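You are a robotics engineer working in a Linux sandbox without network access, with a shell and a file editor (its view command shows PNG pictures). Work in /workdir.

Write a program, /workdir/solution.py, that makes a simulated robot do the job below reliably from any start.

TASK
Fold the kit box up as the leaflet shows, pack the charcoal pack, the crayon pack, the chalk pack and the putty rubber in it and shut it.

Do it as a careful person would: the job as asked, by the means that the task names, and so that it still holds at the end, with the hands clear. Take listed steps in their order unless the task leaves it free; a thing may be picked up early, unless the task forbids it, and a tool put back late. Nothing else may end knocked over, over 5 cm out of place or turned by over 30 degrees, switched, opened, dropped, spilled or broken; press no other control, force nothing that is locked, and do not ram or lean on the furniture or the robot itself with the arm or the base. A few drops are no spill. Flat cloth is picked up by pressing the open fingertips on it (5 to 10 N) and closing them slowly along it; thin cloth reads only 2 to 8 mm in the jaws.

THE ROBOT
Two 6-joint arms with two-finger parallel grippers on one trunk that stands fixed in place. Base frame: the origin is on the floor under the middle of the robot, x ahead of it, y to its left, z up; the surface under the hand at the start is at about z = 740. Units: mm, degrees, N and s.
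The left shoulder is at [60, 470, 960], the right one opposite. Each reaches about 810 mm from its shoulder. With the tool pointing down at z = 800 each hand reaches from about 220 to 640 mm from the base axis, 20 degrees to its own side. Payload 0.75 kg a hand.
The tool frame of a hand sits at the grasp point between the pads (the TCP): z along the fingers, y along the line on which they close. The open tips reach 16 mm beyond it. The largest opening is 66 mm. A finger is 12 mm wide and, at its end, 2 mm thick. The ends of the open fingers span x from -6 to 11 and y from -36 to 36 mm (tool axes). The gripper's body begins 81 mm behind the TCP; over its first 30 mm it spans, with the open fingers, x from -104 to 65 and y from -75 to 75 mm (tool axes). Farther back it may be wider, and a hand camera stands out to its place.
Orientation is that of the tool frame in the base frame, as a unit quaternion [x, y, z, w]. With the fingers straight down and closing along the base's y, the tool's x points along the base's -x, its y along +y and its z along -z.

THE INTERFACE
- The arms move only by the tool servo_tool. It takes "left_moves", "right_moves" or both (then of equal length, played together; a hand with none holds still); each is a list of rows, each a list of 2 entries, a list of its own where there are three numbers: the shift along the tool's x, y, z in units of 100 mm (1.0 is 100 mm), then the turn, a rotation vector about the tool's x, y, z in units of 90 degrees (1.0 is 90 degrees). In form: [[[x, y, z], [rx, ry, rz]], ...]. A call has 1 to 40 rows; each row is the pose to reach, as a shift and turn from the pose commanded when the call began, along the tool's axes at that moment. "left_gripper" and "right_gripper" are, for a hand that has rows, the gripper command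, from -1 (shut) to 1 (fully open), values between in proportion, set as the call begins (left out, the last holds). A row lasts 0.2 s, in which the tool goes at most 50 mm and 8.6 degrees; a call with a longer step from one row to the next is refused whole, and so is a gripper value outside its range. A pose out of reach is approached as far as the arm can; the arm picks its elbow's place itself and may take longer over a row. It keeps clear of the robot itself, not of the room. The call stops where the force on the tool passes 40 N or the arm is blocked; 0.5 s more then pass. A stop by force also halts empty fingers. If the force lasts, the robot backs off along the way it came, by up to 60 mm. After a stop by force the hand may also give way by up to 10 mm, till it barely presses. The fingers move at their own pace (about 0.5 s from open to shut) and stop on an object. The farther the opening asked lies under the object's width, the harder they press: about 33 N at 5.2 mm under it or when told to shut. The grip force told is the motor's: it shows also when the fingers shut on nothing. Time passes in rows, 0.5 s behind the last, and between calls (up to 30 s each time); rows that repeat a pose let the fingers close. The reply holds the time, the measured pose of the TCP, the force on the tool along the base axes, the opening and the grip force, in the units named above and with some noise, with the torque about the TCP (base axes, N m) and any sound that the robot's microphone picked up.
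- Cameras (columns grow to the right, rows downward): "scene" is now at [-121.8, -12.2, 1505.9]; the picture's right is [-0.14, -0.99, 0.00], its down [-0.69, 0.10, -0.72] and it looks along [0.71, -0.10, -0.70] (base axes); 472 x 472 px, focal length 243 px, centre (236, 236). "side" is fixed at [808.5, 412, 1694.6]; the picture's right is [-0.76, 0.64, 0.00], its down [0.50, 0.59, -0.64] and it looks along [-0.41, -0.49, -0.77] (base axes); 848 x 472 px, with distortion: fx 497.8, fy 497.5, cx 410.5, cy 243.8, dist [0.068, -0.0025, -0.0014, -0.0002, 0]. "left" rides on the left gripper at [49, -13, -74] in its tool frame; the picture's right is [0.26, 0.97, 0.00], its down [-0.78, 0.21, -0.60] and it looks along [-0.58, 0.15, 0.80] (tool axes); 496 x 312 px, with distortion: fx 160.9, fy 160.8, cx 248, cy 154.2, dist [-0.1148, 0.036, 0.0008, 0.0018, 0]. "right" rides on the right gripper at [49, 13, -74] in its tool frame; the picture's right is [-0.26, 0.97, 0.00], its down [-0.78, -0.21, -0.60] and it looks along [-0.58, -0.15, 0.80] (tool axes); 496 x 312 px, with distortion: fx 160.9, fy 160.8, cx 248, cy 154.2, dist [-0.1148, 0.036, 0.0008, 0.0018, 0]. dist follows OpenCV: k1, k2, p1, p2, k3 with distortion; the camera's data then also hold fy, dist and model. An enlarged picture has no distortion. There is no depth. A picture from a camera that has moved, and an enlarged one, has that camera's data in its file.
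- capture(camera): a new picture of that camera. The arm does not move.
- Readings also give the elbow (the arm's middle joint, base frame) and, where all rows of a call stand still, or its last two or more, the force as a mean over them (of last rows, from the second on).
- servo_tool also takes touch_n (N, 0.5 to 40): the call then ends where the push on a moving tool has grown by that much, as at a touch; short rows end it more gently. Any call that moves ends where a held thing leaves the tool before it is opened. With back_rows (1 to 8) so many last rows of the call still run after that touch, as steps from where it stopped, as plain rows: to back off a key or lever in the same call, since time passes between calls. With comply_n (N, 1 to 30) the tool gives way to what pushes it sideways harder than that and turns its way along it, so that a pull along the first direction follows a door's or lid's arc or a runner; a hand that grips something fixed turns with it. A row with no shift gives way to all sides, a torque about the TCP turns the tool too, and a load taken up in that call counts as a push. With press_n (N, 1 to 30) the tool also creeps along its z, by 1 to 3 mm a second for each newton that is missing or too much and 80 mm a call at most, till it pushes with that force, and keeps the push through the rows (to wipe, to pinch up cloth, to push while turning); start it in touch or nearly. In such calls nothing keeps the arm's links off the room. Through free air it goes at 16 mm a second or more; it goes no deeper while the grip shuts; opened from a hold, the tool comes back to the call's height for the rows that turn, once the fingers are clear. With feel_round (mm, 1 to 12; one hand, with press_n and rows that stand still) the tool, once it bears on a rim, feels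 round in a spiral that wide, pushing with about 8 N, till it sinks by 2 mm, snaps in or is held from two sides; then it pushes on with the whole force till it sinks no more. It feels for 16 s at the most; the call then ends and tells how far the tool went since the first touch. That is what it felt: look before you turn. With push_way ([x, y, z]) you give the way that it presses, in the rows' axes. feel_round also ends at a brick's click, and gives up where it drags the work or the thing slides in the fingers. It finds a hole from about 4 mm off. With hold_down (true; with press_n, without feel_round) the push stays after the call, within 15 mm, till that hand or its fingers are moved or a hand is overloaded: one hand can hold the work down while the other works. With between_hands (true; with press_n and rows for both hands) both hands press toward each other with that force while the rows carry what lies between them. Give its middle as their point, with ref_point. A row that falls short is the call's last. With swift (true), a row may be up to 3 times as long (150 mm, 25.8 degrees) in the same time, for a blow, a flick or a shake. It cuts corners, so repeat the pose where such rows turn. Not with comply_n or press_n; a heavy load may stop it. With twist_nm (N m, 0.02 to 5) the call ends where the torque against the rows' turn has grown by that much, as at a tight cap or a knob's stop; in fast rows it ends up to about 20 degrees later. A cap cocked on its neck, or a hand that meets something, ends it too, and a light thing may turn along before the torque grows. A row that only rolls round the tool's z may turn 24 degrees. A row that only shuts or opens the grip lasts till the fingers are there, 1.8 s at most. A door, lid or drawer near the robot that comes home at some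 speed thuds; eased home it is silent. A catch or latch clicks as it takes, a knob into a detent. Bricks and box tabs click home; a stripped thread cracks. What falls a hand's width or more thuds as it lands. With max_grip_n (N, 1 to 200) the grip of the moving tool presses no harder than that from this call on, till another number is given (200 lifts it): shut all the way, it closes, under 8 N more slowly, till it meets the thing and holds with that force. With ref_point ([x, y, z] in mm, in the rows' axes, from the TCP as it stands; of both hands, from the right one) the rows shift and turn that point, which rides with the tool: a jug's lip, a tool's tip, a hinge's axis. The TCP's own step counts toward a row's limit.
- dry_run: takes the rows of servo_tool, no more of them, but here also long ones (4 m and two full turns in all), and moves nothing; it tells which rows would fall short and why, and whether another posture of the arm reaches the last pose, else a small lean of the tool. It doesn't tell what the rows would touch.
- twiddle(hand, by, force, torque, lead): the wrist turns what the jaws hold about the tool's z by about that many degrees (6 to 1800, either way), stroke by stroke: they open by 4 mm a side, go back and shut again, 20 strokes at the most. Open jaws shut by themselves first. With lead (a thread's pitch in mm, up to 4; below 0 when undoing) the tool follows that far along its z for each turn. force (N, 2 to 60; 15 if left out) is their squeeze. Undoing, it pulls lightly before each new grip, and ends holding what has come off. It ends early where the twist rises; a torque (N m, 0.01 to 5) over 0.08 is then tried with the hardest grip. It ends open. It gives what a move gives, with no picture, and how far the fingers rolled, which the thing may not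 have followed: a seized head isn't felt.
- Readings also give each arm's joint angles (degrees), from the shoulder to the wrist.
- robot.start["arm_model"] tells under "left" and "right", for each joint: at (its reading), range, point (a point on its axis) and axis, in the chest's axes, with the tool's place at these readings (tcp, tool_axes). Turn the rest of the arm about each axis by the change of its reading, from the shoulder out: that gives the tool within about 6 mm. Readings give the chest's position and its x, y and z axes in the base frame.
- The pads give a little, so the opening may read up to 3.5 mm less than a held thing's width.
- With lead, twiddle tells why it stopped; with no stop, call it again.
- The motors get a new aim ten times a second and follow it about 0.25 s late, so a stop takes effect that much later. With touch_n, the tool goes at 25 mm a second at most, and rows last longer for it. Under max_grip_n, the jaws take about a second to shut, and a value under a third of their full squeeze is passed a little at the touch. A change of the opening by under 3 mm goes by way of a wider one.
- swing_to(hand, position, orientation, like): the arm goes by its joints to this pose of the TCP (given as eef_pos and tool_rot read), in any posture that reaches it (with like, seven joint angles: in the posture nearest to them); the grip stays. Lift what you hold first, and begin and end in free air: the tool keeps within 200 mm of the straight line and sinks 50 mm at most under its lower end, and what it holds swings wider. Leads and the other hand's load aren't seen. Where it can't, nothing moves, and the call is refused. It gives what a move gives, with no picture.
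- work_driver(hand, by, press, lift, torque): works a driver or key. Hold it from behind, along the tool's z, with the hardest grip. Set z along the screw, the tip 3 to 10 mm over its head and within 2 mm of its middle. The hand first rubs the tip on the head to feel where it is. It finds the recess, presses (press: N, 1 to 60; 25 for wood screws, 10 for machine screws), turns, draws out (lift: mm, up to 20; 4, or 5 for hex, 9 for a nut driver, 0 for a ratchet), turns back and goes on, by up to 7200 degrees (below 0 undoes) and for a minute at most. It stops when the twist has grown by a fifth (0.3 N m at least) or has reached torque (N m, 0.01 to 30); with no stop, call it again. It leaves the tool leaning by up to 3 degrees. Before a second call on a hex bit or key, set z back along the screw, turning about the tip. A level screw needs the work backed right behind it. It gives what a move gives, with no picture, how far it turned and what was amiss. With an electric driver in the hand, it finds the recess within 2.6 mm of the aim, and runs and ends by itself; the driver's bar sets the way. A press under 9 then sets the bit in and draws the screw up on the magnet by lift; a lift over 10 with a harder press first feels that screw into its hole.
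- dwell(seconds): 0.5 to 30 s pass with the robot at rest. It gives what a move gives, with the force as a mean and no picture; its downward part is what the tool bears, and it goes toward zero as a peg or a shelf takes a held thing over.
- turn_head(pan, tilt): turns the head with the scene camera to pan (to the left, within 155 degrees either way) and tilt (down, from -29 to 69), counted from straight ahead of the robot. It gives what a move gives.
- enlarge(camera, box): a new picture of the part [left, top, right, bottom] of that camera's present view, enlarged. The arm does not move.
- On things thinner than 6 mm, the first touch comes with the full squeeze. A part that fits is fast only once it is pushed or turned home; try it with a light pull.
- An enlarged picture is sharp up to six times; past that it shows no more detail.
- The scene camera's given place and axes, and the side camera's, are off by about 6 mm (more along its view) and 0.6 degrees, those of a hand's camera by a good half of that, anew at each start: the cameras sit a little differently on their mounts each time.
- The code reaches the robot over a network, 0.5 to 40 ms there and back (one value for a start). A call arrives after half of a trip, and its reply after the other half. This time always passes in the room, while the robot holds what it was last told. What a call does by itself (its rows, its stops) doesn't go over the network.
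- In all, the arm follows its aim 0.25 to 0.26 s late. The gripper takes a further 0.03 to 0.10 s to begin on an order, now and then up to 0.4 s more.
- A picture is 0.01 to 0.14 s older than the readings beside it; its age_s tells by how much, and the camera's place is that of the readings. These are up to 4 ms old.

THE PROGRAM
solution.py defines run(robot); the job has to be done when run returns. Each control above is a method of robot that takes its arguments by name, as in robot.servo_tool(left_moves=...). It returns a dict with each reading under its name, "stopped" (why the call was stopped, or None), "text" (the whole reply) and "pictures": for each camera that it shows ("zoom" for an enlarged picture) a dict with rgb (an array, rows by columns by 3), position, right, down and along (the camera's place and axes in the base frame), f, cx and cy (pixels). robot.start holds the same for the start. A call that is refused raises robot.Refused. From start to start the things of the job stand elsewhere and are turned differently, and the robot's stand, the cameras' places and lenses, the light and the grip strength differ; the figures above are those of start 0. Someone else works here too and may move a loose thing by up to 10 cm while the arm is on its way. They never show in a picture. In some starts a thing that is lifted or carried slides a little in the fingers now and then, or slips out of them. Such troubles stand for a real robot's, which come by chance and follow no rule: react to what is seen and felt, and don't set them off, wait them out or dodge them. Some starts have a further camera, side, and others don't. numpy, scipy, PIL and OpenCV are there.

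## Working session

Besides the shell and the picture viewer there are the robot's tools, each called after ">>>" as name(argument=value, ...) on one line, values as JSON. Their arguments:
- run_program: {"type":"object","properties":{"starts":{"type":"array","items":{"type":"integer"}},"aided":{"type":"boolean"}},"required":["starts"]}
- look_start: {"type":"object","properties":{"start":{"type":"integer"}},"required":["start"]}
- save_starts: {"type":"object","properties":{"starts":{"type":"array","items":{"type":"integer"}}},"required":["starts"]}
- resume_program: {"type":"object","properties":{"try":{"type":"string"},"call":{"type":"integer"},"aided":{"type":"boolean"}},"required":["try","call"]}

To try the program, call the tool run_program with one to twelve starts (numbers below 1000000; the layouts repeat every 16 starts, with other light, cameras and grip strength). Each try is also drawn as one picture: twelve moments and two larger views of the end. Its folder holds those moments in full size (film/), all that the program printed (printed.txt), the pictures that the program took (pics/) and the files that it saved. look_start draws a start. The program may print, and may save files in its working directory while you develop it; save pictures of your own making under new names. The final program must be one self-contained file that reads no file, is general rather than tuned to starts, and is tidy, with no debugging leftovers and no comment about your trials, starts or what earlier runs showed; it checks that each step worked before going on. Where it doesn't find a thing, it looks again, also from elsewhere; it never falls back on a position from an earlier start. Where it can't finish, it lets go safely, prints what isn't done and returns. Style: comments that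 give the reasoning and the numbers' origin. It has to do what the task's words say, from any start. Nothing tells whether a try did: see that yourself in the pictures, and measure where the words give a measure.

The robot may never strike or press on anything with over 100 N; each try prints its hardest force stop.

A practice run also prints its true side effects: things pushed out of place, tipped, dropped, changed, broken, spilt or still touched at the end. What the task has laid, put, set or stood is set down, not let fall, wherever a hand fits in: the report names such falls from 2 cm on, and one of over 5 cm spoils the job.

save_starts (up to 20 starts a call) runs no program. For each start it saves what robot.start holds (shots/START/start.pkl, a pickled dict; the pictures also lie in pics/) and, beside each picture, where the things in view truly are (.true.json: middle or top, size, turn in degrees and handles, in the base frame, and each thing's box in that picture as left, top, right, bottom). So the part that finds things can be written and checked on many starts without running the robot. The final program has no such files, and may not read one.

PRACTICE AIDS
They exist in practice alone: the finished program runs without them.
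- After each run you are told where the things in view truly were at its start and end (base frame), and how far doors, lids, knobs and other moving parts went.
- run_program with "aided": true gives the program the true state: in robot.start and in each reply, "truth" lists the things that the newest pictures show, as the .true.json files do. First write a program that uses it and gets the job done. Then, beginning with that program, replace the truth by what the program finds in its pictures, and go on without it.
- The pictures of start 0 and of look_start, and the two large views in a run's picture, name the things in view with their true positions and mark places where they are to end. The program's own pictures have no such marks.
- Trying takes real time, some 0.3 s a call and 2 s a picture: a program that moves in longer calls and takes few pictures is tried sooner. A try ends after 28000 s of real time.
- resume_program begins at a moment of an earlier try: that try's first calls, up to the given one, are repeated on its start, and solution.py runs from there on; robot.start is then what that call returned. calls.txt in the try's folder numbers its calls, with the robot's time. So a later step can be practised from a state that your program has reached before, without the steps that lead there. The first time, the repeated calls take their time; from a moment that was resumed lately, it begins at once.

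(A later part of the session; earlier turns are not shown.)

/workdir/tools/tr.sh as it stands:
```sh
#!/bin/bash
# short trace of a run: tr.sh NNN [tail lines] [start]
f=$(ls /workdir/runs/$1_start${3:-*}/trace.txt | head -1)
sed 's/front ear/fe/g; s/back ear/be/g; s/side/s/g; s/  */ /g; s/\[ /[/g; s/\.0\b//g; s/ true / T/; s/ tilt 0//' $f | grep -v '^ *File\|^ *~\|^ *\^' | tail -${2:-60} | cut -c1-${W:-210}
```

>>> run_program(starts=[461,462,463,464,465,466,467,468,473,474,475,476], aided=true)

```text
start 461: the program ran to its end; ended at 1785 s after 889 calls; force stops 0; side effects: none; picture: runs/080_start461/film.png
truly, at the start (base frame, mm): kit box middle [373.0, -8.0, 741.0], turned -167.0 degrees; charcoal pack middle [252.0, 289.0, 749.0], turned 139.0 degrees; kit box inside top [374.0, -9.0, 743.0], turned -167.0 degrees; crayon pack middle [540.0, 289.0, 748.0], turned -119.0 degrees; chalk pack middle [427.0, -540.0, 750.0], turned 140.0 degrees; putty rubber middle [222.0, -330.0, 749.0], turned -21.0 degrees; kit box front wall middle [344.0, 117.0, 741.0], turned to -0.0 degrees (shut 90.0, open 0.0); kit box wall top middle [337.0, 146.0, 741.0], turned to -0.0 degrees (shut 90.0, open 0.0); kit box inner wall middle [330.0, 175.0, 741.0], turned to 0.0 degrees (shut 90.0, open 0.0); kit box back wall middle [403.0, -133.0, 741.0], turned to -0.0 degrees (shut 90.0, open 0.0); kit box right front ear middle [224.0, 88.0, 741.0], turned to -0.0 degrees (shut 90.0, open 0.0); kit box right side middle [254.0, -36.0, 741.0], turned to 0.0 degrees (shut 90.0, open 0.0); kit box lid middle [431.0, -252.0, 741.0], turned to 0.0 degrees (shut 90.0, open 0.0); kit box left front ear middle [464.0, 145.0, 741.0], turned to -0.0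 degrees (shut 90.0, open 0.0); kit box right back ear middle [283.0, -160.0, 741.0], turned to 0.0 degrees (shut 90.0, open 0.0); kit box left side middle [493.0, 21.0, 741.0], turned to 0.0 degrees (shut 90.0, open 0.0)
truly, at the end (base frame, mm): kit box middle [407.0, 35.0, 741.0], turned -180.0 degrees; charcoal pack middle [407.0, 86.0, 752.0], turned 178.0 degrees; crayon pack middle [392.0, 28.0, 751.0], turned -179.0 degrees; chalk pack middle [437.0, -33.0, 753.0], turned -179.0 degrees; putty rubber middle [364.0, -33.0, 752.0], turned 90.0 degrees
truly, parts that move: kit box front wall turns from 90 (shut) to 0 (open) degrees: -0 at the start, -1.9 to 90.7 on the way, 89.5 at the end; kit box wall top turns from 90 (shut) to 0 (open) degrees: -0 at the start, -1.1 to 97.9 on the way, 90.2 at the end; kit box inner wall turns from 90 (shut) to 0 (open) degrees: 0 at the start, 0 to 111.5 on the way, 89 at the end; kit box back wall turns from 90 (shut) to 0 (open) degrees: -0 at the start, -0.2 to 90.5 on the way, 87.5 at the end; kit box right front ear turns from 90 (shut) to 0 (open) degrees: -0 at the start, -64.6 to 153.9 on the way, 89.6 at the end; kit box right side turns from 90 (shut) to 0 (open) degrees: 0 at the start, 0 to 156.7 on the way, 89.7 at the end; kit box lid turns from 90 (shut) to 0 (open) degrees: 0 at the start, -3.1 to 92.3 on the way, 90.7 at the end; kit box left front ear turns from 90 (shut) to 0 (open) degrees: -0 at the start, -72.2 to 146 on the way, 89.6 at the end

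start 462: the program ran to its end; ended at 1629 s after 807 calls; force stops 0; side effects: none; picture: runs/080_start462/film.png
truly, at the start (base frame, mm): kit box middle [289.0, 89.0, 741.0], turned -172.0 degrees; charcoal pack middle [420.0, 333.0, 749.0], turned 113.0 degrees; kit box inside top [290.0, 87.0, 743.0], turned -172.0 degrees; crayon pack middle [588.0, 266.0, 748.0], turned 69.0 degrees; chalk pack middle [471.0, -418.0, 750.0], turned -138.0 degrees; putty rubber middle [308.0, -384.0, 749.0], turned 37.0 degrees; kit box left front ear middle [393.0, 232.0, 741.0], turned to -0.0 degrees (shut 90.0, open 0.0); kit box left side middle [411.0, 106.0, 741.0], turned to 0.0 degrees (shut 90.0, open 0.0); kit box front wall middle [271.0, 216.0, 741.0], turned to -0.0 degrees (shut 90.0, open 0.0); kit box wall top middle [267.0, 245.0, 741.0], turned to -0.0 degrees (shut 90.0, open 0.0); kit box inner wall middle [263.0, 274.0, 741.0], turned to 0.0 degrees (shut 90.0, open 0.0); kit box lid middle [325.0, -160.0, 741.0], turned to 0.0 degrees (shut 90.0, open 0.0); kit box back wall middle [307.0, -38.0, 741.0], turned to -0.0 degrees (shut 90.0, open 0.0); kit box left lid wing middle [437.0, -148.0, 741.0], turned to 0.0 degrees (shut 90.0, open 0.0); kit box right lid wing middle [213.0, -179.0, 741.0], turned to 0.0 degrees (shut 90.0, open 0.0); kit box right front ear middle [150.0, 198.0, 741.0], turned to -0.0 degrees (shut 90.0, open 0.0)
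truly, at the end (base frame, mm): kit box middle [407.0, 39.0, 741.0], turned 179.0 degrees; charcoal pack middle [404.0, 87.0, 752.0], turned 179.0 degrees; kit box inside top [407.0, 37.0, 743.0], turned 179.0 degrees; crayon pack middle [390.0, 34.0, 751.0], turned -3.0 degrees; chalk pack middle [436.0, -31.0, 753.0], turned -180.0 degrees; putty rubber middle [362.0, -29.0, 752.0], turned 84.0 degrees
truly, parts that move: kit box left front ear turns from 90 (shut) to 0 (open) degrees: -0 at the start, -65.4 to 148 on the way, 89.6 at the end; kit box left side turns from 90 (shut) to 0 (open) degrees: 0 at the start, 0 to 158.2 on the way, 90.1 at the end; kit box front wall turns from 90 (shut) to 0 (open) degrees: -0 at the start, -1.5 to 90.8 on the way, 89.5 at the end; kit box wall top turns from 90 (shut) to 0 (open) degrees: -0 at the start, -0.7 to 97.8 on the way, 90.5 at the end; kit box inner wall turns from 90 (shut) to 0 (open) degrees: 0 at the start, 0 to 111.5 on the way, 88.7 at the end; kit box lid turns from 90 (shut) to 0 (open) degrees: 0 at the start, -3.3 to 92.9 on the way, 92.9 at the end; kit box back wall turns from 90 (shut) to 0 (open) degrees: -0 at the start, -0.8 to 90.5 on the way, 87.7 at the end; kit box left lid wing turns from 90 (shut) to 0 (open) degrees: 0 at the start, 0 to 171.5 on the way, 101.4 at the end

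start 463: the program ran to its end; ended at 2116 s after 1042 calls; force stops 0; side effects: none; picture: runs/080_start463/film.png
truly, at the start (base frame, mm): kit box middle [326.0, 1.0, 741.0], turned -157.0 degrees; charcoal pack middle [565.0, 436.0, 749.0], turned 178.0 degrees; kit box inside top [327.0, 0.0, 743.0], turned -157.0 degrees; crayon pack middle [408.0, 352.0, 748.0], turned -4.0 degrees; chalk pack middle [343.0, -496.0, 750.0], turned -168.0 degrees; putty rubber middle [572.0, -407.0, 749.0], turned 71.0 degrees; kit box left front ear middle [390.0, 167.0, 741.0], turned to -0.0 degrees (shut 90.0, open 0.0); kit box front wall middle [276.0, 119.0, 741.0], turned to -0.0 degrees (shut 90.0, open 0.0); kit box wall top middle [265.0, 147.0, 741.0], turned to -0.0 degrees (shut 90.0, open 0.0); kit box left side middle [440.0, 49.0, 741.0], turned to 0.0 degrees (shut 90.0, open 0.0); kit box inner wall middle [253.0, 174.0, 741.0], turned to 0.0 degrees (shut 90.0, open 0.0); kit box back wall middle [377.0, -117.0, 741.0], turned to -0.0 degrees (shut 90.0, open 0.0); kit box right back ear middle [263.0, -164.0, 741.0], turned to 0.0 degrees (shut 90.0, open 0.0); kit box lid middle [425.0, -230.0, 741.0], turned to 0.0 degrees (shut 90.0, open 0.0); kit box right lid wing middle [322.0, -278.0, 741.0], turned to 0.0 degrees (shut 90.0, open 0.0); kit box right side middle [213.0, -47.0, 741.0], turned to 0.0 degrees (shut 90.0, open 0.0)
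truly, at the end (base frame, mm): kit box middle [417.0, 40.0, 741.0], turned 179.0 degrees; charcoal pack middle [415.0, 92.0, 752.0], turned -180.0 degrees; kit box inside top [417.0, 39.0, 743.0], turned 179.0 degrees; crayon pack middle [408.0, 32.0, 751.0], turned -1.0 degrees; chalk pack middle [443.0, -29.0, 753.0], turned 0.0 degrees; putty rubber middle [372.0, -26.0, 752.0], turned 89.0 degrees
truly, parts that move: kit box left front ear turns from 90 (shut) to 0 (open) degrees: -0 at the start, -74.7 to 149.6 on the way, 89.6 at the end; kit box front wall turns from 90 (shut) to 0 (open) degrees: -0 at the start, -0.3 to 90.5 on the way, 89.5 at the end; kit box wall top turns from 90 (shut) to 0 (open) degrees: -0 at the start, -1.3 to 97.4 on the way, 89.6 at the end; kit box left side turns from 90 (shut) to 0 (open) degrees: 0 at the start, 0 to 159.8 on the way, 89.6 at the end; kit box inner wall turns from 90 (shut) to 0 (open) degrees: 0 at the start, -0.1 to 111.3 on the way, 89.6 at the end; kit box back wall turns from 90 (shut) to 0 (open) degrees: -0 at the start, -0.6 to 90.5 on the way, 87.7 at the end; kit box right back ear turns from 90 (shut) to 0 (open) degrees: 0 at the start, -69 to 148.4 on the way, 89.5 at the end; kit box lid turns from 90 (shut) to 0 (open) degrees: 0 at the start, -3.3 to 93.4 on the way, 93.4 at the end

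start 464: the program ran to its end; ended at 1664 s after 847 calls; force stops 1, the hardest at 40 N; side effects: none; picture: runs/080_start464/film.png
truly, at the start (base frame, mm): kit box middle [452.0, -152.0, 741.0], turned -159.0 degrees; charcoal pack middle [364.0, 345.0, 749.0], turned 132.0 degrees; kit box inside top [452.0, -153.0, 743.0], turned -159.0 degrees; crayon pack middle [479.0, 149.0, 748.0], turned 43.0 degrees; chalk pack middle [350.0, -506.0, 750.0], turned 50.0 degrees; putty rubber middle [405.0, -616.0, 749.0], turned -128.0 degrees; kit box right back ear middle [381.0, -314.0, 741.0], turned to 0.0 degrees (shut 90.0, open 0.0); kit box inner wall middle [386.0, 24.0, 741.0], turned to 0.0 degrees (shut 90.0, open 0.0); kit box right front ear middle [292.0, -76.0, 741.0], turned to -0.0 degrees (shut 90.0, open 0.0); kit box wall top middle [396.0, -4.0, 741.0], turned to -0.0 degrees (shut 90.0, open 0.0); kit box front wall middle [407.0, -32.0, 741.0], turned to -0.0 degrees (shut 90.0, open 0.0); kit box right side middle [336.0, -195.0, 741.0], turned to 0.0 degrees (shut 90.0, open 0.0); kit box right lid wing middle [435.0, -430.0, 741.0], turned to 0.0 degrees (shut 90.0, open 0.0); kit box back wall middle [497.0, -272.0, 741.0], turned to -0.0 degrees (shut 90.0, open 0.0); kit box lid middle [540.0, -387.0, 741.0], turned to 0.0 degrees (shut 90.0, open 0.0); kit box left front ear middle [522.0, 11.0, 741.0], turned to -0.0 degrees (shut 90.0, open 0.0)
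truly, at the end (base frame, mm): kit box middle [399.0, 30.0, 741.0], turned 180.0 degrees; charcoal pack middle [398.0, 78.0, 752.0], turned -180.0 degrees; kit box inside top [399.0, 28.0, 743.0], turned 180.0 degrees; crayon pack middle [381.0, 20.0, 751.0], turned -1.0 degrees; chalk pack middle [424.0, -43.0, 753.0], turned 180.0 degrees; putty rubber middle [355.0, -43.0, 752.0], turned -90.0 degrees
truly, parts that move: kit box right back ear turns from 90 (shut) to 0 (open) degrees: 0 at the start, -49.4 to 149.5 on the way, 89.6 at the end; kit box inner wall turns from 90 (shut) to 0 (open) degrees: 0 at the start, 0 to 110.3 on the way, 88.1 at the end; kit box right front ear turns from 90 (shut) to 0 (open) degrees: -0 at the start, -49.4 to 149.8 on the way, 89.6 at the end; kit box wall top turns from 90 (shut) to 0 (open) degrees: -0 at the start, -0.8 to 97.6 on the way, 91.1 at the end; kit box front wall turns from 90 (shut) to 0 (open) degrees: -0 at the start, -0.2 to 90.7 on the way, 89.5 at the end; kit box right side turns from 90 (shut) to 0 (open) degrees: 0 at the start, 0 to 152.1 on the way, 89.8 at the end; kit box right lid wing turns from 90 (shut) to 0 (open) degrees: 0 at the start, 0 to 160.1 on the way, 94.7 at the end; kit box back wall turns from 90 (shut) to 0 (open) degrees: -0 at the start, -0.1 to 90.5 on the way, 90 at the end

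start 465: the program ran to its end; ended at 1969 s after 982 calls; force stops 1, the hardest at 40 N; side effects: none; picture: runs/080_start465/film.png
truly, at the start (base frame, mm): kit box middle [429.0, 60.0, 741.0], turned 165.0 degrees; charcoal pack middle [541.0, 477.0, 749.0], turned 56.0 degrees; kit box inside top [428.0, 58.0, 743.0], turned 165.0 degrees; crayon pack middle [349.0, 317.0, 748.0], turned 73.0 degrees; chalk pack middle [408.0, -410.0, 750.0], turned -133.0 degrees; putty rubber middle [597.0, -128.0, 749.0], turned -60.0 degrees; kit box lid middle [363.0, -183.0, 741.0], turned to 0.0 degrees (shut 90.0, open 0.0); kit box back wall middle [395.0, -64.0, 741.0], turned to -0.0 degrees (shut 90.0, open 0.0); kit box right lid wing middle [253.0, -157.0, 741.0], turned to 0.0 degrees (shut 90.0, open 0.0); kit box right back ear middle [277.0, -31.0, 741.0], turned to 0.0 degrees (shut 90.0, open 0.0); kit box left lid wing middle [471.0, -215.0, 741.0], turned to 0.0 degrees (shut 90.0, open 0.0); kit box left back ear middle [514.0, -95.0, 741.0], turned to 0.0 degrees (shut 90.0, open 0.0); kit box lid flap middle [332.0, -297.0, 741.0], turned to 0.0 degrees (shut 90.0, open 0.0); kit box right side middle [310.0, 92.0, 741.0], turned to 0.0 degrees (shut 90.0, open 0.0); kit box right front ear middle [343.0, 215.0, 741.0], turned to -0.0 degrees (shut 90.0, open 0.0); kit box left side middle [547.0, 28.0, 741.0], turned to 0.0 degrees (shut 90.0, open 0.0)
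truly, at the end (base frame, mm): kit box middle [415.0, 37.0, 741.0], turned -179.0 degrees; charcoal pack middle [413.0, 83.0, 752.0], turned 1.0 degrees; kit box inside top [415.0, 35.0, 743.0], turned -179.0 degrees; crayon pack middle [404.0, 30.0, 751.0], turned 2.0 degrees; chalk pack middle [443.0, -32.0, 753.0], turned 1.0 degrees; putty rubber middle [372.0, -32.0, 752.0], turned -88.0 degrees
truly, parts that move: kit box lid turns from 90 (shut) to 0 (open) degrees: 0 at the start, -3.4 to 93.9 on the way, 93.9 at the end; kit box back wall turns from 90 (shut) to 0 (open) degrees: -0 at the start, -1 to 90.5 on the way, 87.8 at the end; kit box right lid wing turns from 90 (shut) to 0 (open) degrees: 0 at the start, 0 to 172 on the way, 102.4 at the end; kit box right back ear turns from 90 (shut) to 0 (open) degrees: 0 at the start, -66.8 to 151.7 on the way, 89.5 at the end; kit box left lid wing turns from 90 (shut) to 0 (open) degrees: 0 at the start, 0 to 172 on the way, 101.2 at the end; kit box left back ear turns from 90 (shut) to 0 (open) degrees: 0 at the start, -70.8 to 145.3 on the way, 89.5 at the end; kit box lid flap turns from 90 (shut) to 0 (open) degrees: 0 at the start, 0 to 134.4 on the way, 85.9 at the end; kit box right side turns from 90 (shut) to 0 (open) degrees: 0 at the start, 0 to 157.3 on the way, 90.5 at the end

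start 466: the program ran to its end; ended at 1715 s after 888 calls; force stops 4, the hardest at 40 N; side effects: none; picture: runs/080_start466/film.png
truly, at the start (base frame, mm): kit box middle [378.0, 162.0, 741.0], turned 173.0 degrees; charcoal pack middle [260.0, 472.0, 749.0], turned -53.0 degrees; kit box inside top [377.0, 161.0, 743.0], turned 173.0 degrees; crayon pack middle [495.0, 479.0, 748.0], turned 158.0 degrees; chalk pack middle [435.0, -280.0, 750.0], turned 89.0 degrees; putty rubber middle [557.0, -20.0, 749.0], turned 165.0 degrees; kit box lid middle [345.0, -87.0, 741.0], turned to 0.0 degrees (shut 90.0, open 0.0); kit box back wall middle [361.0, 35.0, 741.0], turned to -0.0 degrees (shut 90.0, open 0.0); kit box right lid wing middle [232.0, -76.0, 741.0], turned to 0.0 degrees (shut 90.0, open 0.0); kit box left lid wing middle [456.0, -105.0, 741.0], turned to 0.0 degrees (shut 90.0, open 0.0); kit box right back ear middle [239.0, 52.0, 741.0], turned to 0.0 degrees (shut 90.0, open 0.0); kit box wall top middle [398.0, 319.0, 741.0], turned to -0.0 degrees (shut 90.0, open 0.0); kit box front wall middle [394.0, 290.0, 741.0], turned to -0.0 degrees (shut 90.0, open 0.0); kit box left back ear middle [483.0, 20.0, 741.0], turned to 0.0 degrees (shut 90.0, open 0.0); kit box inner wall middle [402.0, 348.0, 741.0], turned to 0.0 degrees (shut 90.0, open 0.0); kit box right front ear middle [272.0, 305.0, 741.0], turned to -0.0 degrees (shut 90.0, open 0.0)
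truly, at the end (base frame, mm): kit box middle [412.0, 37.0, 741.0], turned 178.0 degrees; charcoal pack middle [413.0, 85.0, 752.0], turned -2.0 degrees; kit box inside top [412.0, 35.0, 743.0], turned 178.0 degrees; crayon pack middle [400.0, 27.0, 751.0], turned 179.0 degrees; chalk pack middle [439.0, -38.0, 753.0], turned -2.0 degrees; putty rubber middle [366.0, -33.0, 752.0], turned -91.0 degrees
truly, parts that move: kit box lid turns from 90 (shut) to 0 (open) degrees: 0 at the start, -3.4 to 93.8 on the way, 93.8 at the end; kit box back wall turns from 90 (shut) to 0 (open) degrees: -0 at the start, -0.5 to 90.5 on the way, 87.8 at the end; kit box right lid wing turns from 90 (shut) to 0 (open) degrees: 0 at the start, 0 to 166.3 on the way, 98 at the end; kit box left lid wing turns from 90 (shut) to 0 (open) degrees: 0 at the start, 0 to 172 on the way, 101.7 at the end; kit box right back ear turns from 90 (shut) to 0 (open) degrees: 0 at the start, -58.5 to 150.6 on the way, 89.5 at the end; kit box wall top turns from 90 (shut) to 0 (open) degrees: -0 at the start, -0 to 98.3 on the way, 90.8 at the end; kit box front wall turns from 90 (shut) to 0 (open) degrees: -0 at the start, -0.2 to 91.2 on the way, 89.5 at the end; kit box left back ear turns from 90 (shut) to 0 (open) degrees: 0 at the start, -74.2 to 147.5 on the way, 89.5 at the end

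start 467: the program ran to its end; ended at 1706 s after 846 calls; force stops 2, the hardest at 40 N; side effects: none; picture: runs/080_start467/film.png
truly, at the start (base frame, mm): kit box middle [463.0, 29.0, 741.0], turned 12.0 degrees; charcoal pack middle [487.0, 541.0, 749.0], turned -103.0 degrees; kit box inside top [463.0, 31.0, 743.0], turned 12.0 degrees; crayon pack middle [621.0, 513.0, 748.0], turned 96.0 degrees; chalk pack middle [477.0, -360.0, 750.0], turned 108.0 degrees; putty rubber middle [284.0, -278.0, 749.0], turned 82.0 degrees; kit box lid middle [411.0, 275.0, 741.0], turned to 0.0 degrees (shut 90.0, open 0.0); kit box left front ear middle [369.0, -121.0, 741.0], turned to -0.0 degrees (shut 90.0, open 0.0); kit box lid flap middle [386.0, 391.0, 741.0], turned to 0.0 degrees (shut 90.0, open 0.0); kit box left lid wing middle [300.0, 255.0, 741.0], turned to 0.0 degrees (shut 90.0, open 0.0); kit box right lid wing middle [521.0, 302.0, 741.0], turned to 0.0 degrees (shut 90.0, open 0.0); kit box left side middle [343.0, 3.0, 741.0], turned to 0.0 degrees (shut 90.0, open 0.0); kit box back wall middle [436.0, 155.0, 741.0], turned to -0.0 degrees (shut 90.0, open 0.0); kit box front wall middle [490.0, -96.0, 741.0], turned to -0.0 degrees (shut 90.0, open 0.0); kit box wall top middle [496.0, -126.0, 741.0], turned to -0.0 degrees (shut 90.0, open 0.0); kit box inner wall middle [502.0, -154.0, 741.0], turned to 0.0 degrees (shut 90.0, open 0.0)
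truly, at the end (base frame, mm): kit box middle [409.0, -39.0, 741.0], turned -3.0 degrees; charcoal pack middle [410.0, 36.0, 752.0], turned 177.0 degrees; kit box inside top [409.0, -37.0, 743.0], turned -3.0 degrees; crayon pack middle [396.0, -22.0, 751.0], turned -3.0 degrees; chalk pack middle [438.0, -81.0, 753.0], turned -1.0 degrees; putty rubber middle [362.0, -80.0, 752.0], turned 87.0 degrees
truly, parts that move: kit box lid turns from 90 (shut) to 0 (open) degrees: 0 at the start, -3.4 to 93.1 on the way, 93.1 at the end; kit box left front ear turns from 90 (shut) to 0 (open) degrees: -0 at the start, -24.5 to 150.7 on the way, 89.6 at the end; kit box lid flap turns from 90 (shut) to 0 (open) degrees: 0 at the start, 0 to 135.1 on the way, 86.8 at the end; kit box left lid wing turns from 90 (shut) to 0 (open) degrees: 0 at the start, 0 to 163.9 on the way, 96.8 at the end; kit box right lid wing turns from 90 (shut) to 0 (open) degrees: 0 at the start, 0 to 172 on the way, 102.1 at the end; kit box left side turns from 90 (shut) to 0 (open) degrees: 0 at the start, 0 to 145 on the way, 89.4 at the end; kit box back wall turns from 90 (shut) to 0 (open) degrees: -0 at the start, -0.2 to 90.5 on the way, 88.2 at the end; kit box front wall turns from 90 (shut) to 0 (open) degrees: -0 at the start, -0.2 to 91 on the way, 89.5 at the end

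start 468: the program ran to its end; ended at 1846 s after 897 calls; force stops 0; side effects: none; picture: runs/080_start468/film.png
truly, at the start (base frame, mm): kit box middle [412.0, 35.0, 741.0], turned -165.0 degrees; charcoal pack middle [512.0, 430.0, 749.0], turned -65.0 degrees; kit box inside top [413.0, 33.0, 743.0], turned -165.0 degrees; crayon pack middle [650.0, 365.0, 748.0], turned 138.0 degrees; chalk pack middle [631.0, -557.0, 750.0], turned 45.0 degrees; putty rubber middle [500.0, -499.0, 749.0], turned 42.0 degrees; kit box right lid wing middle [371.0, -241.0, 741.0], turned to 0.0 degrees (shut 90.0, open 0.0); kit box right back ear middle [328.0, -121.0, 741.0], turned to 0.0 degrees (shut 90.0, open 0.0); kit box lid middle [479.0, -207.0, 741.0], turned to 0.0 degrees (shut 90.0, open 0.0); kit box back wall middle [447.0, -89.0, 741.0], turned to -0.0 degrees (shut 90.0, open 0.0); kit box lid flap middle [511.0, -322.0, 741.0], turned to 0.0 degrees (shut 90.0, open 0.0); kit box front wall middle [378.0, 158.0, 741.0], turned to -0.0 degrees (shut 90.0, open 0.0); kit box wall top middle [370.0, 187.0, 741.0], turned to -0.0 degrees (shut 90.0, open 0.0); kit box right front ear middle [260.0, 125.0, 741.0], turned to -0.0 degrees (shut 90.0, open 0.0); kit box inner wall middle [362.0, 215.0, 741.0], turned to 0.0 degrees (shut 90.0, open 0.0); kit box right side middle [294.0, 2.0, 741.0], turned to 0.0 degrees (shut 90.0, open 0.0)
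truly, at the end (base frame, mm): kit box middle [410.0, 33.0, 741.0], turned -180.0 degrees; charcoal pack middle [406.0, 87.0, 752.0], turned 177.0 degrees; kit box inside top [410.0, 31.0, 743.0], turned -180.0 degrees; crayon pack middle [394.0, 27.0, 751.0], turned 179.0 degrees; chalk pack middle [440.0, -38.0, 753.0], turned 0.0 degrees; putty rubber middle [366.0, -36.0, 752.0], turned 91.0 degrees
truly, parts that move: kit box right lid wing turns from 90 (shut) to 0 (open) degrees: 0 at the start, 0 to 159.7 on the way, 94.1 at the end; kit box right back ear turns from 90 (shut) to 0 (open) degrees: 0 at the start, -58.8 to 149.1 on the way, 89.5 at the end; kit box lid turns from 90 (shut) to 0 (open) degrees: 0 at the start, -3.4 to 93.7 on the way, 93.6 at the end; kit box back wall turns from 90 (shut) to 0 (open) degrees: -0 at the start, -0.9 to 90.5 on the way, 87.7 at the end; kit box lid flap turns from 90 (shut) to 0 (open) degrees: 0 at the start, 0 to 134.2 on the way, 86.2 at the end; kit box front wall turns from 90 (shut) to 0 (open) degrees: -0 at the start, -0.2 to 90.5 on the way, 89.5 at the end; kit box wall top turns from 90 (shut) to 0 (open) degrees: -0 at the start, -1.2 to 98 on the way, 90.1 at the end; kit box right front ear turns from 90 (shut) to 0 (open) degrees: -0 at the start, -58.9 to 150.9 on the way, 89.6 at the end

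start 473: the program ran to its end; ended at 1758 s after 887 calls; force stops 1, the hardest at 40 N; side effects: none; picture: runs/080_start473/film.png
truly, at the start (base frame, mm): kit box middle [380.0, -148.0, 741.0], turned 170.0 degrees; charcoal pack middle [292.0, 291.0, 749.0], turned 125.0 degrees; kit box inside top [379.0, -149.0, 743.0], turned 170.0 degrees; crayon pack middle [406.0, 206.0, 748.0], turned 108.0 degrees; chalk pack middle [541.0, -398.0, 750.0], turned 122.0 degrees; putty rubber middle [538.0, -517.0, 749.0], turned 169.0 degrees; kit box left lid wing middle [444.0, -419.0, 741.0], turned to 0.0 degrees (shut 90.0, open 0.0); kit box inner wall middle [414.0, 37.0, 741.0], turned to 0.0 degrees (shut 90.0, open 0.0); kit box wall top middle [408.0, 8.0, 741.0], turned to -0.0 degrees (shut 90.0, open 0.0); kit box front wall middle [403.0, -21.0, 741.0], turned to -0.0 degrees (shut 90.0, open 0.0); kit box right front ear middle [282.0, 0.0, 741.0], turned to -0.0 degrees (shut 90.0, open 0.0); kit box lid middle [334.0, -395.0, 741.0], turned to 0.0 degrees (shut 90.0, open 0.0); kit box left back ear middle [477.0, -295.0, 741.0], turned to 0.0 degrees (shut 90.0, open 0.0); kit box back wall middle [356.0, -274.0, 741.0], turned to -0.0 degrees (shut 90.0, open 0.0); kit box lid flap middle [312.0, -511.0, 741.0], turned to 0.0 degrees (shut 90.0, open 0.0); kit box left front ear middle [524.0, -45.0, 741.0], turned to -0.0 degrees (shut 90.0, open 0.0)
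truly, at the end (base frame, mm): kit box middle [402.0, 31.0, 741.0], turned -178.0 degrees; charcoal pack middle [401.0, 78.0, 752.0], turned -179.0 degrees; kit box inside top [402.0, 29.0, 743.0], turned -178.0 degrees; crayon pack middle [384.0, 23.0, 751.0], turned 3.0 degrees; chalk pack middle [431.0, -38.0, 753.0], turned -179.0 degrees; putty rubber middle [361.0, -44.0, 752.0], turned -92.0 degrees
truly, parts that move: kit box left lid wing turns from 90 (shut) to 0 (open) degrees: 0 at the start, 0 to 172 on the way, 102.1 at the end; kit box inner wall turns from 90 (shut) to 0 (open) degrees: 0 at the start, 0 to 111.2 on the way, 88.8 at the end; kit box wall top turns from 90 (shut) to 0 (open) degrees: -0 at the start, -0.9 to 97.7 on the way, 90.5 at the end; kit box front wall turns from 90 (shut) to 0 (open) degrees: -0 at the start, -0.2 to 90.5 on the way, 89.5 at the end; kit box right front ear turns from 90 (shut) to 0 (open) degrees: -0 at the start, -68.6 to 146.9 on the way, 89.6 at the end; kit box lid turns from 90 (shut) to 0 (open) degrees: 0 at the start, -3.4 to 91.5 on the way, 91.5 at the end; kit box left back ear turns from 90 (shut) to 0 (open) degrees: 0 at the start, -68.9 to 148.4 on the way, 89.6 at the end; kit box back wall turns from 90 (shut) to 0 (open) degrees: -0 at the start, -0.8 to 90.5 on the way, 90 at the end

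start 474: the program ran to its end; ended at 1942 s after 980 calls; force stops 1, the hardest at 40 N; side effects: none; picture: runs/080_start474/film.png
truly, at the start (base frame, mm): kit box middle [420.0, 89.0, 741.0], turned 162.0 degrees; charcoal pack middle [320.0, 415.0, 749.0], turned 95.0 degrees; kit box inside top [420.0, 88.0, 743.0], turned 162.0 degrees; crayon pack middle [468.0, 417.0, 748.0], turned 105.0 degrees; chalk pack middle [437.0, -373.0, 750.0], turned -15.0 degrees; putty rubber middle [661.0, -302.0, 749.0], turned 65.0 degrees; kit box back wall middle [382.0, -33.0, 741.0], turned to -0.0 degrees (shut 90.0, open 0.0); kit box lid middle [345.0, -150.0, 741.0], turned to 0.0 degrees (shut 90.0, open 0.0); kit box right back ear middle [265.0, 5.0, 741.0], turned to 0.0 degrees (shut 90.0, open 0.0); kit box right lid wing middle [236.0, -120.0, 741.0], turned to 0.0 degrees (shut 90.0, open 0.0); kit box left back ear middle [499.0, -69.0, 741.0], turned to 0.0 degrees (shut 90.0, open 0.0); kit box left lid wing middle [451.0, -188.0, 741.0], turned to 0.0 degrees (shut 90.0, open 0.0); kit box lid flap middle [309.0, -263.0, 741.0], turned to 0.0 degrees (shut 90.0, open 0.0); kit box right side middle [303.0, 126.0, 741.0], turned to 0.0 degrees (shut 90.0, open 0.0); kit box right front ear middle [341.0, 248.0, 741.0], turned to -0.0 degrees (shut 90.0, open 0.0); kit box front wall middle [459.0, 212.0, 741.0], turned to -0.0 degrees (shut 90.0, open 0.0)
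truly, at the end (base frame, mm): kit box middle [408.0, 31.0, 741.0], turned 179.0 degrees; charcoal pack middle [408.0, 78.0, 752.0], turned -2.0 degrees; kit box inside top [408.0, 29.0, 743.0], turned 179.0 degrees; crayon pack middle [394.0, 26.0, 751.0], turned -1.0 degrees; chalk pack middle [437.0, -39.0, 753.0], turned -2.0 degrees; putty rubber middle [363.0, -39.0, 752.0], turned 89.0 degrees
truly, parts that move: kit box back wall turns from 90 (shut) to 0 (open) degrees: -0 at the start, -0.3 to 90.5 on the way, 87.8 at the end; kit box lid turns from 90 (shut) to 0 (open) degrees: 0 at the start, -3.3 to 93.5 on the way, 93.5 at the end; kit box right back ear turns from 90 (shut) to 0 (open) degrees: 0 at the start, -66.7 to 150.7 on the way, 89.5 at the end; kit box right lid wing turns from 90 (shut) to 0 (open) degrees: 0 at the start, 0 to 167.7 on the way, 98.3 at the end; kit box left back ear turns from 90 (shut) to 0 (open) degrees: 0 at the start, -71.7 to 148.2 on the way, 89.5 at the end; kit box left lid wing turns from 90 (shut) to 0 (open) degrees: 0 at the start, 0 to 171.5 on the way, 101 at the end; kit box lid flap turns from 90 (shut) to 0 (open) degrees: 0 at the start, 0 to 136.2 on the way, 86.3 at the end; kit box right side turns from 90 (shut) to 0 (open) degrees: 0 at the start, 0 to 157 on the way, 89.5 at the end

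start 475: the program ran to its end; ended at 1497 s after 749 calls; force stops 0; side effects: none; picture: runs/080_start475/film.png
truly, at the start (base frame, mm): kit box middle [368.0, 75.0, 741.0], turned 173.0 degrees; charcoal pack middle [419.0, 408.0, 749.0], turned -75.0 degrees; kit box inside top [367.0, 73.0, 743.0], turned 173.0 degrees; crayon pack middle [590.0, 366.0, 748.0], turned 27.0 degrees; chalk pack middle [543.0, -333.0, 750.0], turned -97.0 degrees; putty rubber middle [280.0, -411.0, 749.0], turned 144.0 degrees; kit box front wall middle [383.0, 202.0, 741.0], turned to -0.0 degrees (shut 90.0, open 0.0); kit box wall top middle [386.0, 232.0, 741.0], turned to -0.0 degrees (shut 90.0, open 0.0); kit box lid middle [338.0, -175.0, 741.0], turned to 0.0 degrees (shut 90.0, open 0.0); kit box inner wall middle [389.0, 261.0, 741.0], turned to -0.0 degrees (shut 90.0, open 0.0); kit box back wall middle [353.0, -53.0, 741.0], turned to -0.0 degrees (shut 90.0, open 0.0); kit box right front ear middle [260.0, 216.0, 741.0], turned to -0.0 degrees (shut 90.0, open 0.0); kit box right lid wing middle [226.0, -165.0, 741.0], turned to 0.0 degrees (shut 90.0, open 0.0); kit box left front ear middle [505.0, 187.0, 741.0], turned to -0.0 degrees (shut 90.0, open 0.0); kit box left lid wing middle [450.0, -192.0, 741.0], turned to 0.0 degrees (shut 90.0, open 0.0); kit box right back ear middle [231.0, -38.0, 741.0], turned to 0.0 degrees (shut 90.0, open 0.0)
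truly, at the end (base frame, mm): kit box middle [409.0, 32.0, 741.0], turned -179.0 degrees; charcoal pack middle [408.0, 80.0, 752.0], turned 180.0 degrees; kit box inside top [409.0, 30.0, 743.0], turned -179.0 degrees; crayon pack middle [394.0, 23.0, 751.0], turned 1.0 degrees; putty rubber middle [367.0, -37.0, 752.0], turned 91.0 degrees
truly, parts that move: kit box front wall turns from 90 (shut) to 0 (open) degrees: -0 at the start, -1.6 to 91 on the way, 89.5 at the end; kit box wall top turns from 90 (shut) to 0 (open) degrees: -0 at the start, -0 to 97.8 on the way, 90.5 at the end; kit box lid turns from 90 (shut) to 0 (open) degrees: 0 at the start, -3.3 to 93.4 on the way, 93.4 at the end; kit box inner wall turns from 90 (shut) to 0 (open) degrees: -0 at the start, -0 to 111.4 on the way, 88.7 at the end; kit box back wall turns from 90 (shut) to 0 (open) degrees: -0 at the start, -0.2 to 90.5 on the way, 88.2 at the end; kit box right front ear turns from 90 (shut) to 0 (open) degrees: -0 at the start, -36.1 to 149 on the way, 89.6 at the end; kit box right lid wing turns from 90 (shut) to 0 (open) degrees: 0 at the start, 0 to 172 on the way, 101.3 at the end; kit box left front ear turns from 90 (shut) to 0 (open) degrees: -0 at the start, -71.4 to 147.7 on the way, 89.6 at the end

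start 476: the program ran to its end; ended at 1720 s after 866 calls; force stops 1, the hardest at 40 N; side effects: none; picture: runs/080_start476/film.png
truly, at the start (base frame, mm): kit box middle [316.0, 138.0, 741.0], turned -172.0 degrees; charcoal pack middle [310.0, 456.0, 749.0], turned 72.0 degrees; kit box inside top [316.0, 136.0, 743.0], turned -172.0 degrees; crayon pack middle [545.0, 149.0, 748.0], turned -88.0 degrees; chalk pack middle [290.0, -330.0, 750.0], turned 137.0 degrees; putty rubber middle [321.0, -476.0, 749.0], turned 137.0 degrees; kit box lid middle [349.0, -111.0, 741.0], turned to 0.0 degrees (shut 90.0, open 0.0); kit box back wall middle [333.0, 11.0, 741.0], turned to -0.0 degrees (shut 90.0, open 0.0); kit box right lid wing middle [238.0, -130.0, 741.0], turned to 0.0 degrees (shut 90.0, open 0.0); kit box left lid wing middle [462.0, -100.0, 741.0], turned to 0.0 degrees (shut 90.0, open 0.0); kit box lid flap middle [365.0, -229.0, 741.0], turned to 0.0 degrees (shut 90.0, open 0.0); kit box right back ear middle [211.0, -5.0, 741.0], turned to 0.0 degrees (shut 90.0, open 0.0); kit box left back ear middle [455.0, 28.0, 741.0], turned to 0.0 degrees (shut 90.0, open 0.0); kit box left side middle [438.0, 154.0, 741.0], turned to 0.0 degrees (shut 90.0, open 0.0); kit box front wall middle [299.0, 265.0, 741.0], turned to -0.0 degrees (shut 90.0, open 0.0); kit box right side middle [194.0, 121.0, 741.0], turned to 0.0 degrees (shut 90.0, open 0.0)
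truly, at the end (base frame, mm): kit box middle [408.0, 38.0, 741.0], turned 179.0 degrees; charcoal pack middle [407.0, 85.0, 752.0], turned -1.0 degrees; kit box inside top [408.0, 36.0, 743.0], turned 179.0 degrees; crayon pack middle [393.0, 33.0, 751.0], turned 179.0 degrees; chalk pack middle [437.0, -32.0, 753.0], turned -179.0 degrees; putty rubber middle [361.0, -34.0, 752.0], turned 89.0 degrees
truly, parts that move: kit box lid turns from 90 (shut) to 0 (open) degrees: 0 at the start, -3.3 to 93.6 on the way, 93.6 at the end; kit box back wall turns from 90 (shut) to 0 (open) degrees: -0 at the start, -0.7 to 90.5 on the way, 87.7 at the end; kit box right lid wing turns from 90 (shut) to 0 (open) degrees: 0 at the start, 0 to 162.7 on the way, 95.3 at the end; kit box left lid wing turns from 90 (shut) to 0 (open) degrees: 0 at the start, 0 to 170.9 on the way, 100.7 at the end; kit box lid flap turns from 90 (shut) to 0 (open) degrees: 0 at the start, 0 to 136.4 on the way, 86.2 at the end; kit box right back ear turns from 90 (shut) to 0 (open) degrees: 0 at the start, -65.4 to 150.7 on the way, 89.5 at the end; kit box left back ear turns from 90 (shut) to 0 (open) degrees: 0 at the start, -73.6 to 146 on the way, 89.5 at the end; kit box left side turns from 90 (shut) to 0 (open) degrees: 0 at the start, 0 to 159.5 on the way, 89.8 at the end
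```

```bash
cd /workdir; for f in runs/080_*/trace.txt; do echo "--- ${f:14:3} $(grep -c '^low way$' $f) fallback; $(grep ' pressed.* lid=' $f | sed 's/.*g [0-9]* //' | tr '\n' ';') $(tail -2 $f | head -1 | cut -c1-40)"; grep -E "^(ABORT|REFUSED|[a-z ]+[+-]?: |Traceback)|FAILED" $f | sed 's/: the force on the tool passed.*/ FORCE/; s/stopped in //' | cut -c1-110; done
```

```text
--- 461 2 fallback; lid=92 flap=89; The box is packed and shut.
--- 462 0 fallback; lid=93 flap=87; The box is packed and shut.
--- 463 1 fallback; lid=93 flap=87; Not done: shut the lid, and what comes a
fold flap: a pose was not reached
pack the putty rubber: the pack is not in the right hand
--- 464 0 fallback; lid=92 flap=89; The box is packed and shut.
between steps: row 11 (left hand) FORCE
--- 465 0 fallback; back=88 lid=94 flap=86; The box is packed and shut.
fold side+: row 20 (left hand) FORCE
ABORTING SHUT
--- 466 0 fallback; lid=94 flap=86; The box is packed and shut.
crack wing-: row 19 (right hand) FORCE
crack flap: row 2 (right hand) FORCE
fold wing+: row 22 (left hand) FORCE
fold wing+: row 18 (left hand) FORCE
pack the charcoal pack: the pack is not in the left hand
--- 467 0 fallback; lid=93 flap=87; The box is packed and shut.
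crack flap: row 13 (left hand) FORCE
crack wing-: row 2 (left hand) FORCE
--- 468 0 fallback; lid=94 flap=86; The box is packed and shut.
pack the crayon pack: the pack is not in the left hand
--- 473 0 fallback; lid=92 flap=89; The box is packed and shut.
crack flap: row 1 (right hand) FORCE
pack the chalk pack: the right hand has met something
--- 474 1 fallback; back=88 lid=94 flap=86; The box is packed and shut.
crack wing+: row 2 (right hand) FORCE
ABORTING SHUT
--- 475 0 fallback; back=88 lid=93 flap=86; The box is packed and shut.
--- 476 0 fallback; lid=94 flap=86; The box is packed and shut.
crack wing-: row 17 (right hand) FORCE
```

```bash
cd /workdir; W=200 tools/tr.sh 080 2000 463 | tail -90
```

```text
== 733 t=1533 real=1614 fold wing+
[737] confirm 0.2 200/245 78/92
[745] l held 162 by 0 N: e [6. 3. -4.] F [7. -5. 4.] w 54.4 g 1 wing+=163
[756] look [443. 109.] -182 err [-4.6 3.2] 1 | be+ 90/87 | wing+ 99/?
== 756 t=1587 real=1666 pack the charcoal pack
drag to [404. 25.] -180
[760] confirm 0.2 273/354 195/223
[774] look [414. 35.] -181 err [-3. 2.8] 0.3 | be+ 90/86
== 774 t=1628 real=1716 pack the charcoal pack
[777] measure char [557. 442.] err [-8. 6.1] 1 z 749
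[780] l gripped charcoal pack: e [1. -1. -1.] F [-1. -0. 6.] w 34.4 g 17
low way
[786] l laid: e [2. -1. -2.] F [-2. 3. 8.] w 34.4 g 18
[790] measure char [413. 83.] err [-3.2 4.3] 0 z 752
== 790 t=1660 real=1747 pack the crayon pack
[792] measure cray [408. 443.] err [-9.7 4.7] 1 z 748
[795] l gripped crayon pack: e [3. -2. -2.] F [2. 1. 4.] w 50.3 g 17
low way 24 24 24 24 90 90 90 78 72 72 72 54 36 36 36
[799] l laid: e [1. -1. -2.] F [8. -11. 6.] w 50.3 g 17
[803] measure cray [404. 29.] err [-4.1 4.6] 1 z 751
== 803 t=1680 real=1766 pack the putty rubber
[806] measure putt [574. -403.] err [2.4 4.3] 1 z 749
[808] measure putt [574. -404.] err [2.1 3.3] 1 z 749
[811] r gripped putty rubber: e [1. -0. -4.] F [7. 2. 3.] w 0 g 3
pack the putty rubber: the pack is not in the right hand
[811] withdraw
[825] look [414. 36.] -181 err [-3. 3.4] 0.3 | be+ 90/86
== 825 t=1716 real=1801 pack the putty rubber
[828] measure putt [612. -459.] err [0.2 5.2] 0 z 749
[830] measure putt [614. -460.] err [1.5 4.4] 1 z 749
[833] r gripped putty rubber: e [0. 0. -1.] F [1. 0. 6.] w 39 g 19
low way 24 24 24 24 24 78 78 66 66 66 66 66 66 66 66 66
[837] r laid: e [2. -0. 3.] F [7. 10. 11.] w 39 g 19
[841] measure putt [368. -30.] err [-2.9 2.9] 1 z 752
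== 841 t=1747 real=1830 pack the chalk pack
[843] measure chal [344. -493.] err [1.4 3.2] 1 z 750
[846] r gripped chalk pack: e [2. -2. -1.] F [-2. -0. 8.] w 43.3 g 18
low way 24 24 24 24 24 24 24 60 66 66 66 66 66 66 66 66 66 66 66 66 72 72 72 72 72 72
[850] r laid: e [2. -0. -2.] F [-3. -5. 7.] w 43.3 g 18
[854] measure chal [439. -32.] err [-2.8 4.1] 1 z 753
== 854 t=1771 real=1852 count the packs
[862] look [414. 36.] -181 err [-2.9 3.2] 0.3 | be+ 90/86
 char u-66..70 v-70..-32 True cray u-40..58 v-17..35 True chal u-69..17 v47..91 True putt u24..65 v43..90 True
== 862 t=1784 real=1867 lift the lid
[866] confirm 0.2 364/451 147/185
[871] r pinched: e [-0. -0. -1.] F [6. 2. 3.] w 2.1 g 17 lid=0
[874] r lifted: e [-0. 1. -1.] F [5. 8. -0.] w 2.1 g 18 lid=9 wing+=100
[886] look [415. 37.] -180 err [-3.4 3.8] 0.5 | be+ 91/87 | back 12/12 | lid -3/-3
== 886 t=1831 real=1922 shut the lid
[890] confirm 0.2 256/368 124/143
[896] r swung: e [-1. -1. 0.] F [5. 5. 4.] w 0.2 g 25 back=90 lid=59 flap=80
[900] l taken: e [0. 0. -0.] F [-1. 1. 4.] w 64.5 g 0 back=90 lid=62 flap=82
[904] r stop: e [-0. -1. 0.] F [7. 7. 2.] w 45 g 0 back=90 lid=63 flap=83
[907] l bent: e [0. -1. -1.] F [7. -8. 0.] w 44.7 g 1 back=88 lid=66 flap=103
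[909] l tucked: e [-1. 0. 1.] F [-3. 1. 4.] w 42 g 1 back=88 lid=81 flap=107
[912] l opened: e [1. 1. 1.] F [-8. 10. -1.] w 63.8 g 1 back=89 lid=81 flap=94
[914] l home: e [1. -1. -4.] F [-3. 2. 3.] w 63.8 g 0 back=90 lid=91 flap=90
[926] look [414. 40.] -180 err [-4. 3.8] 0.7 | be+ 91/90 | be- 86/90 | back 89/88 | lid 88/91 | flap 81/89
== 926 t=1910 real=2023 press the lid
[929] confirm 0.3 244/340 164/220
[931] l pressed: e [2. -2. -7.] F [-2. 2. 3.] w 29.8 g 0 lid=93 flap=87
[941] look [414. 40.] -180 err [-4.1 4. ] 0.6 | be- 86/90 | lid 34/93 | flap 81/87
== 941 t=1940 real=2053 shut the lid
[945] confirm 0.2 116/259 214/302
[951] r swung: e [3. -2. -5.] F [0. 1. 2.] w 0.1 g 26 back=88 lid=93 flap=87
[955] l taken: e [-1. -1. 1.] F [-8. 6. -1.] w 64.3 g 0 back=88 lid=93 flap=87
[958] l bent: e [-1. -1. -1.] F [7. -6. 1.] w 42.6 g 0 back=88 lid=93 flap=87
[960] l tucked: e [-1. -1. -0.] F [-2. 2. 3.] w 42.6 g 0 back=88 lid=93 flap=87
[963] l opened: e [-1. -0. -1.] F [-8. 9. -3.] w 64.5 g 0 back=88 lid=93 flap=87
[965] l home: e [1. -1. -5.] F [-1. 2. 3.] w 64.5 g 0 back=88 lid=93 flap=87
[977] look [413. 40.] -180 err [-3.8 2.7] 1 | be- 86/? | lid 55/93 | flap 81/86
== 977 t=1999 real=2121 shut the lid
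[981] confirm 0.1 104/217 188/285
[987] r swung: e [0. 4. -4.] F [12. 15. 12.] w 0.1 g 25 back=90 lid=90 flap=90
[991] l taken: e [-0. -0. -1.] F [-7. 7. -1.] w 64.1 g 0 back=90 lid=90 flap=90
[994] l bent: e [-0. -1. -1.] F [9. -6. 0.] w 41.8 g 0 back=90 lid=90 flap=90
[996] l tucked: e [-0. 0. -1.] F [-2. 0. 4.] w 41.8 g 0 back=90 lid=90 flap=90
[999] l opened: e [0. 1. -0.] F [-8. 8. -3.] w 64.1 g 0 back=90 lid=90 flap=90
[1001] l home: e [2. -1. -4.] F [0. -0. 3.] w 64.1 g 0 back=90 lid=91 flap=90
[1013] look [413. 45.] -180 err [-4.5 3.7] 0.3 | be- 86/90 | lid 34/90 | flap 81/89
== 1013 t=2060 real=2201 shut the lid
[1017] confirm 0.1 157/280 148/192
[1023] r swung: e [3. -1. -7.] F [8. 7. 2.] w 0 g 26 back=88 lid=90 flap=90
[1027] l taken: e [1. 1. 0.] F [-6. 5. 0.] w 64.3 g 0 back=88 lid=89 flap=90
[1030] l bent: e [1. -1. 0.] F [8. -7. 0.] w 42.2 g 0 back=88 lid=89 flap=90
[1032] l tucked: e [-0. 1. -1.] F [-2. 1. 4.] w 42.1 g 0 back=88 lid=92 flap=88
[1035] l opened: e [0. -1. -0.] F [-8. 9. -2.] w 64.3 g 0 back=88 lid=92 flap=88
[1037] l home: e [1. -1. -4.] F [-1. 1. 3.] w 64.3 g 0 back=88 lid=93 flap=86
Not done: shut the lid, and what comes after that.
== 1042 t=2116 real=2278 end
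```

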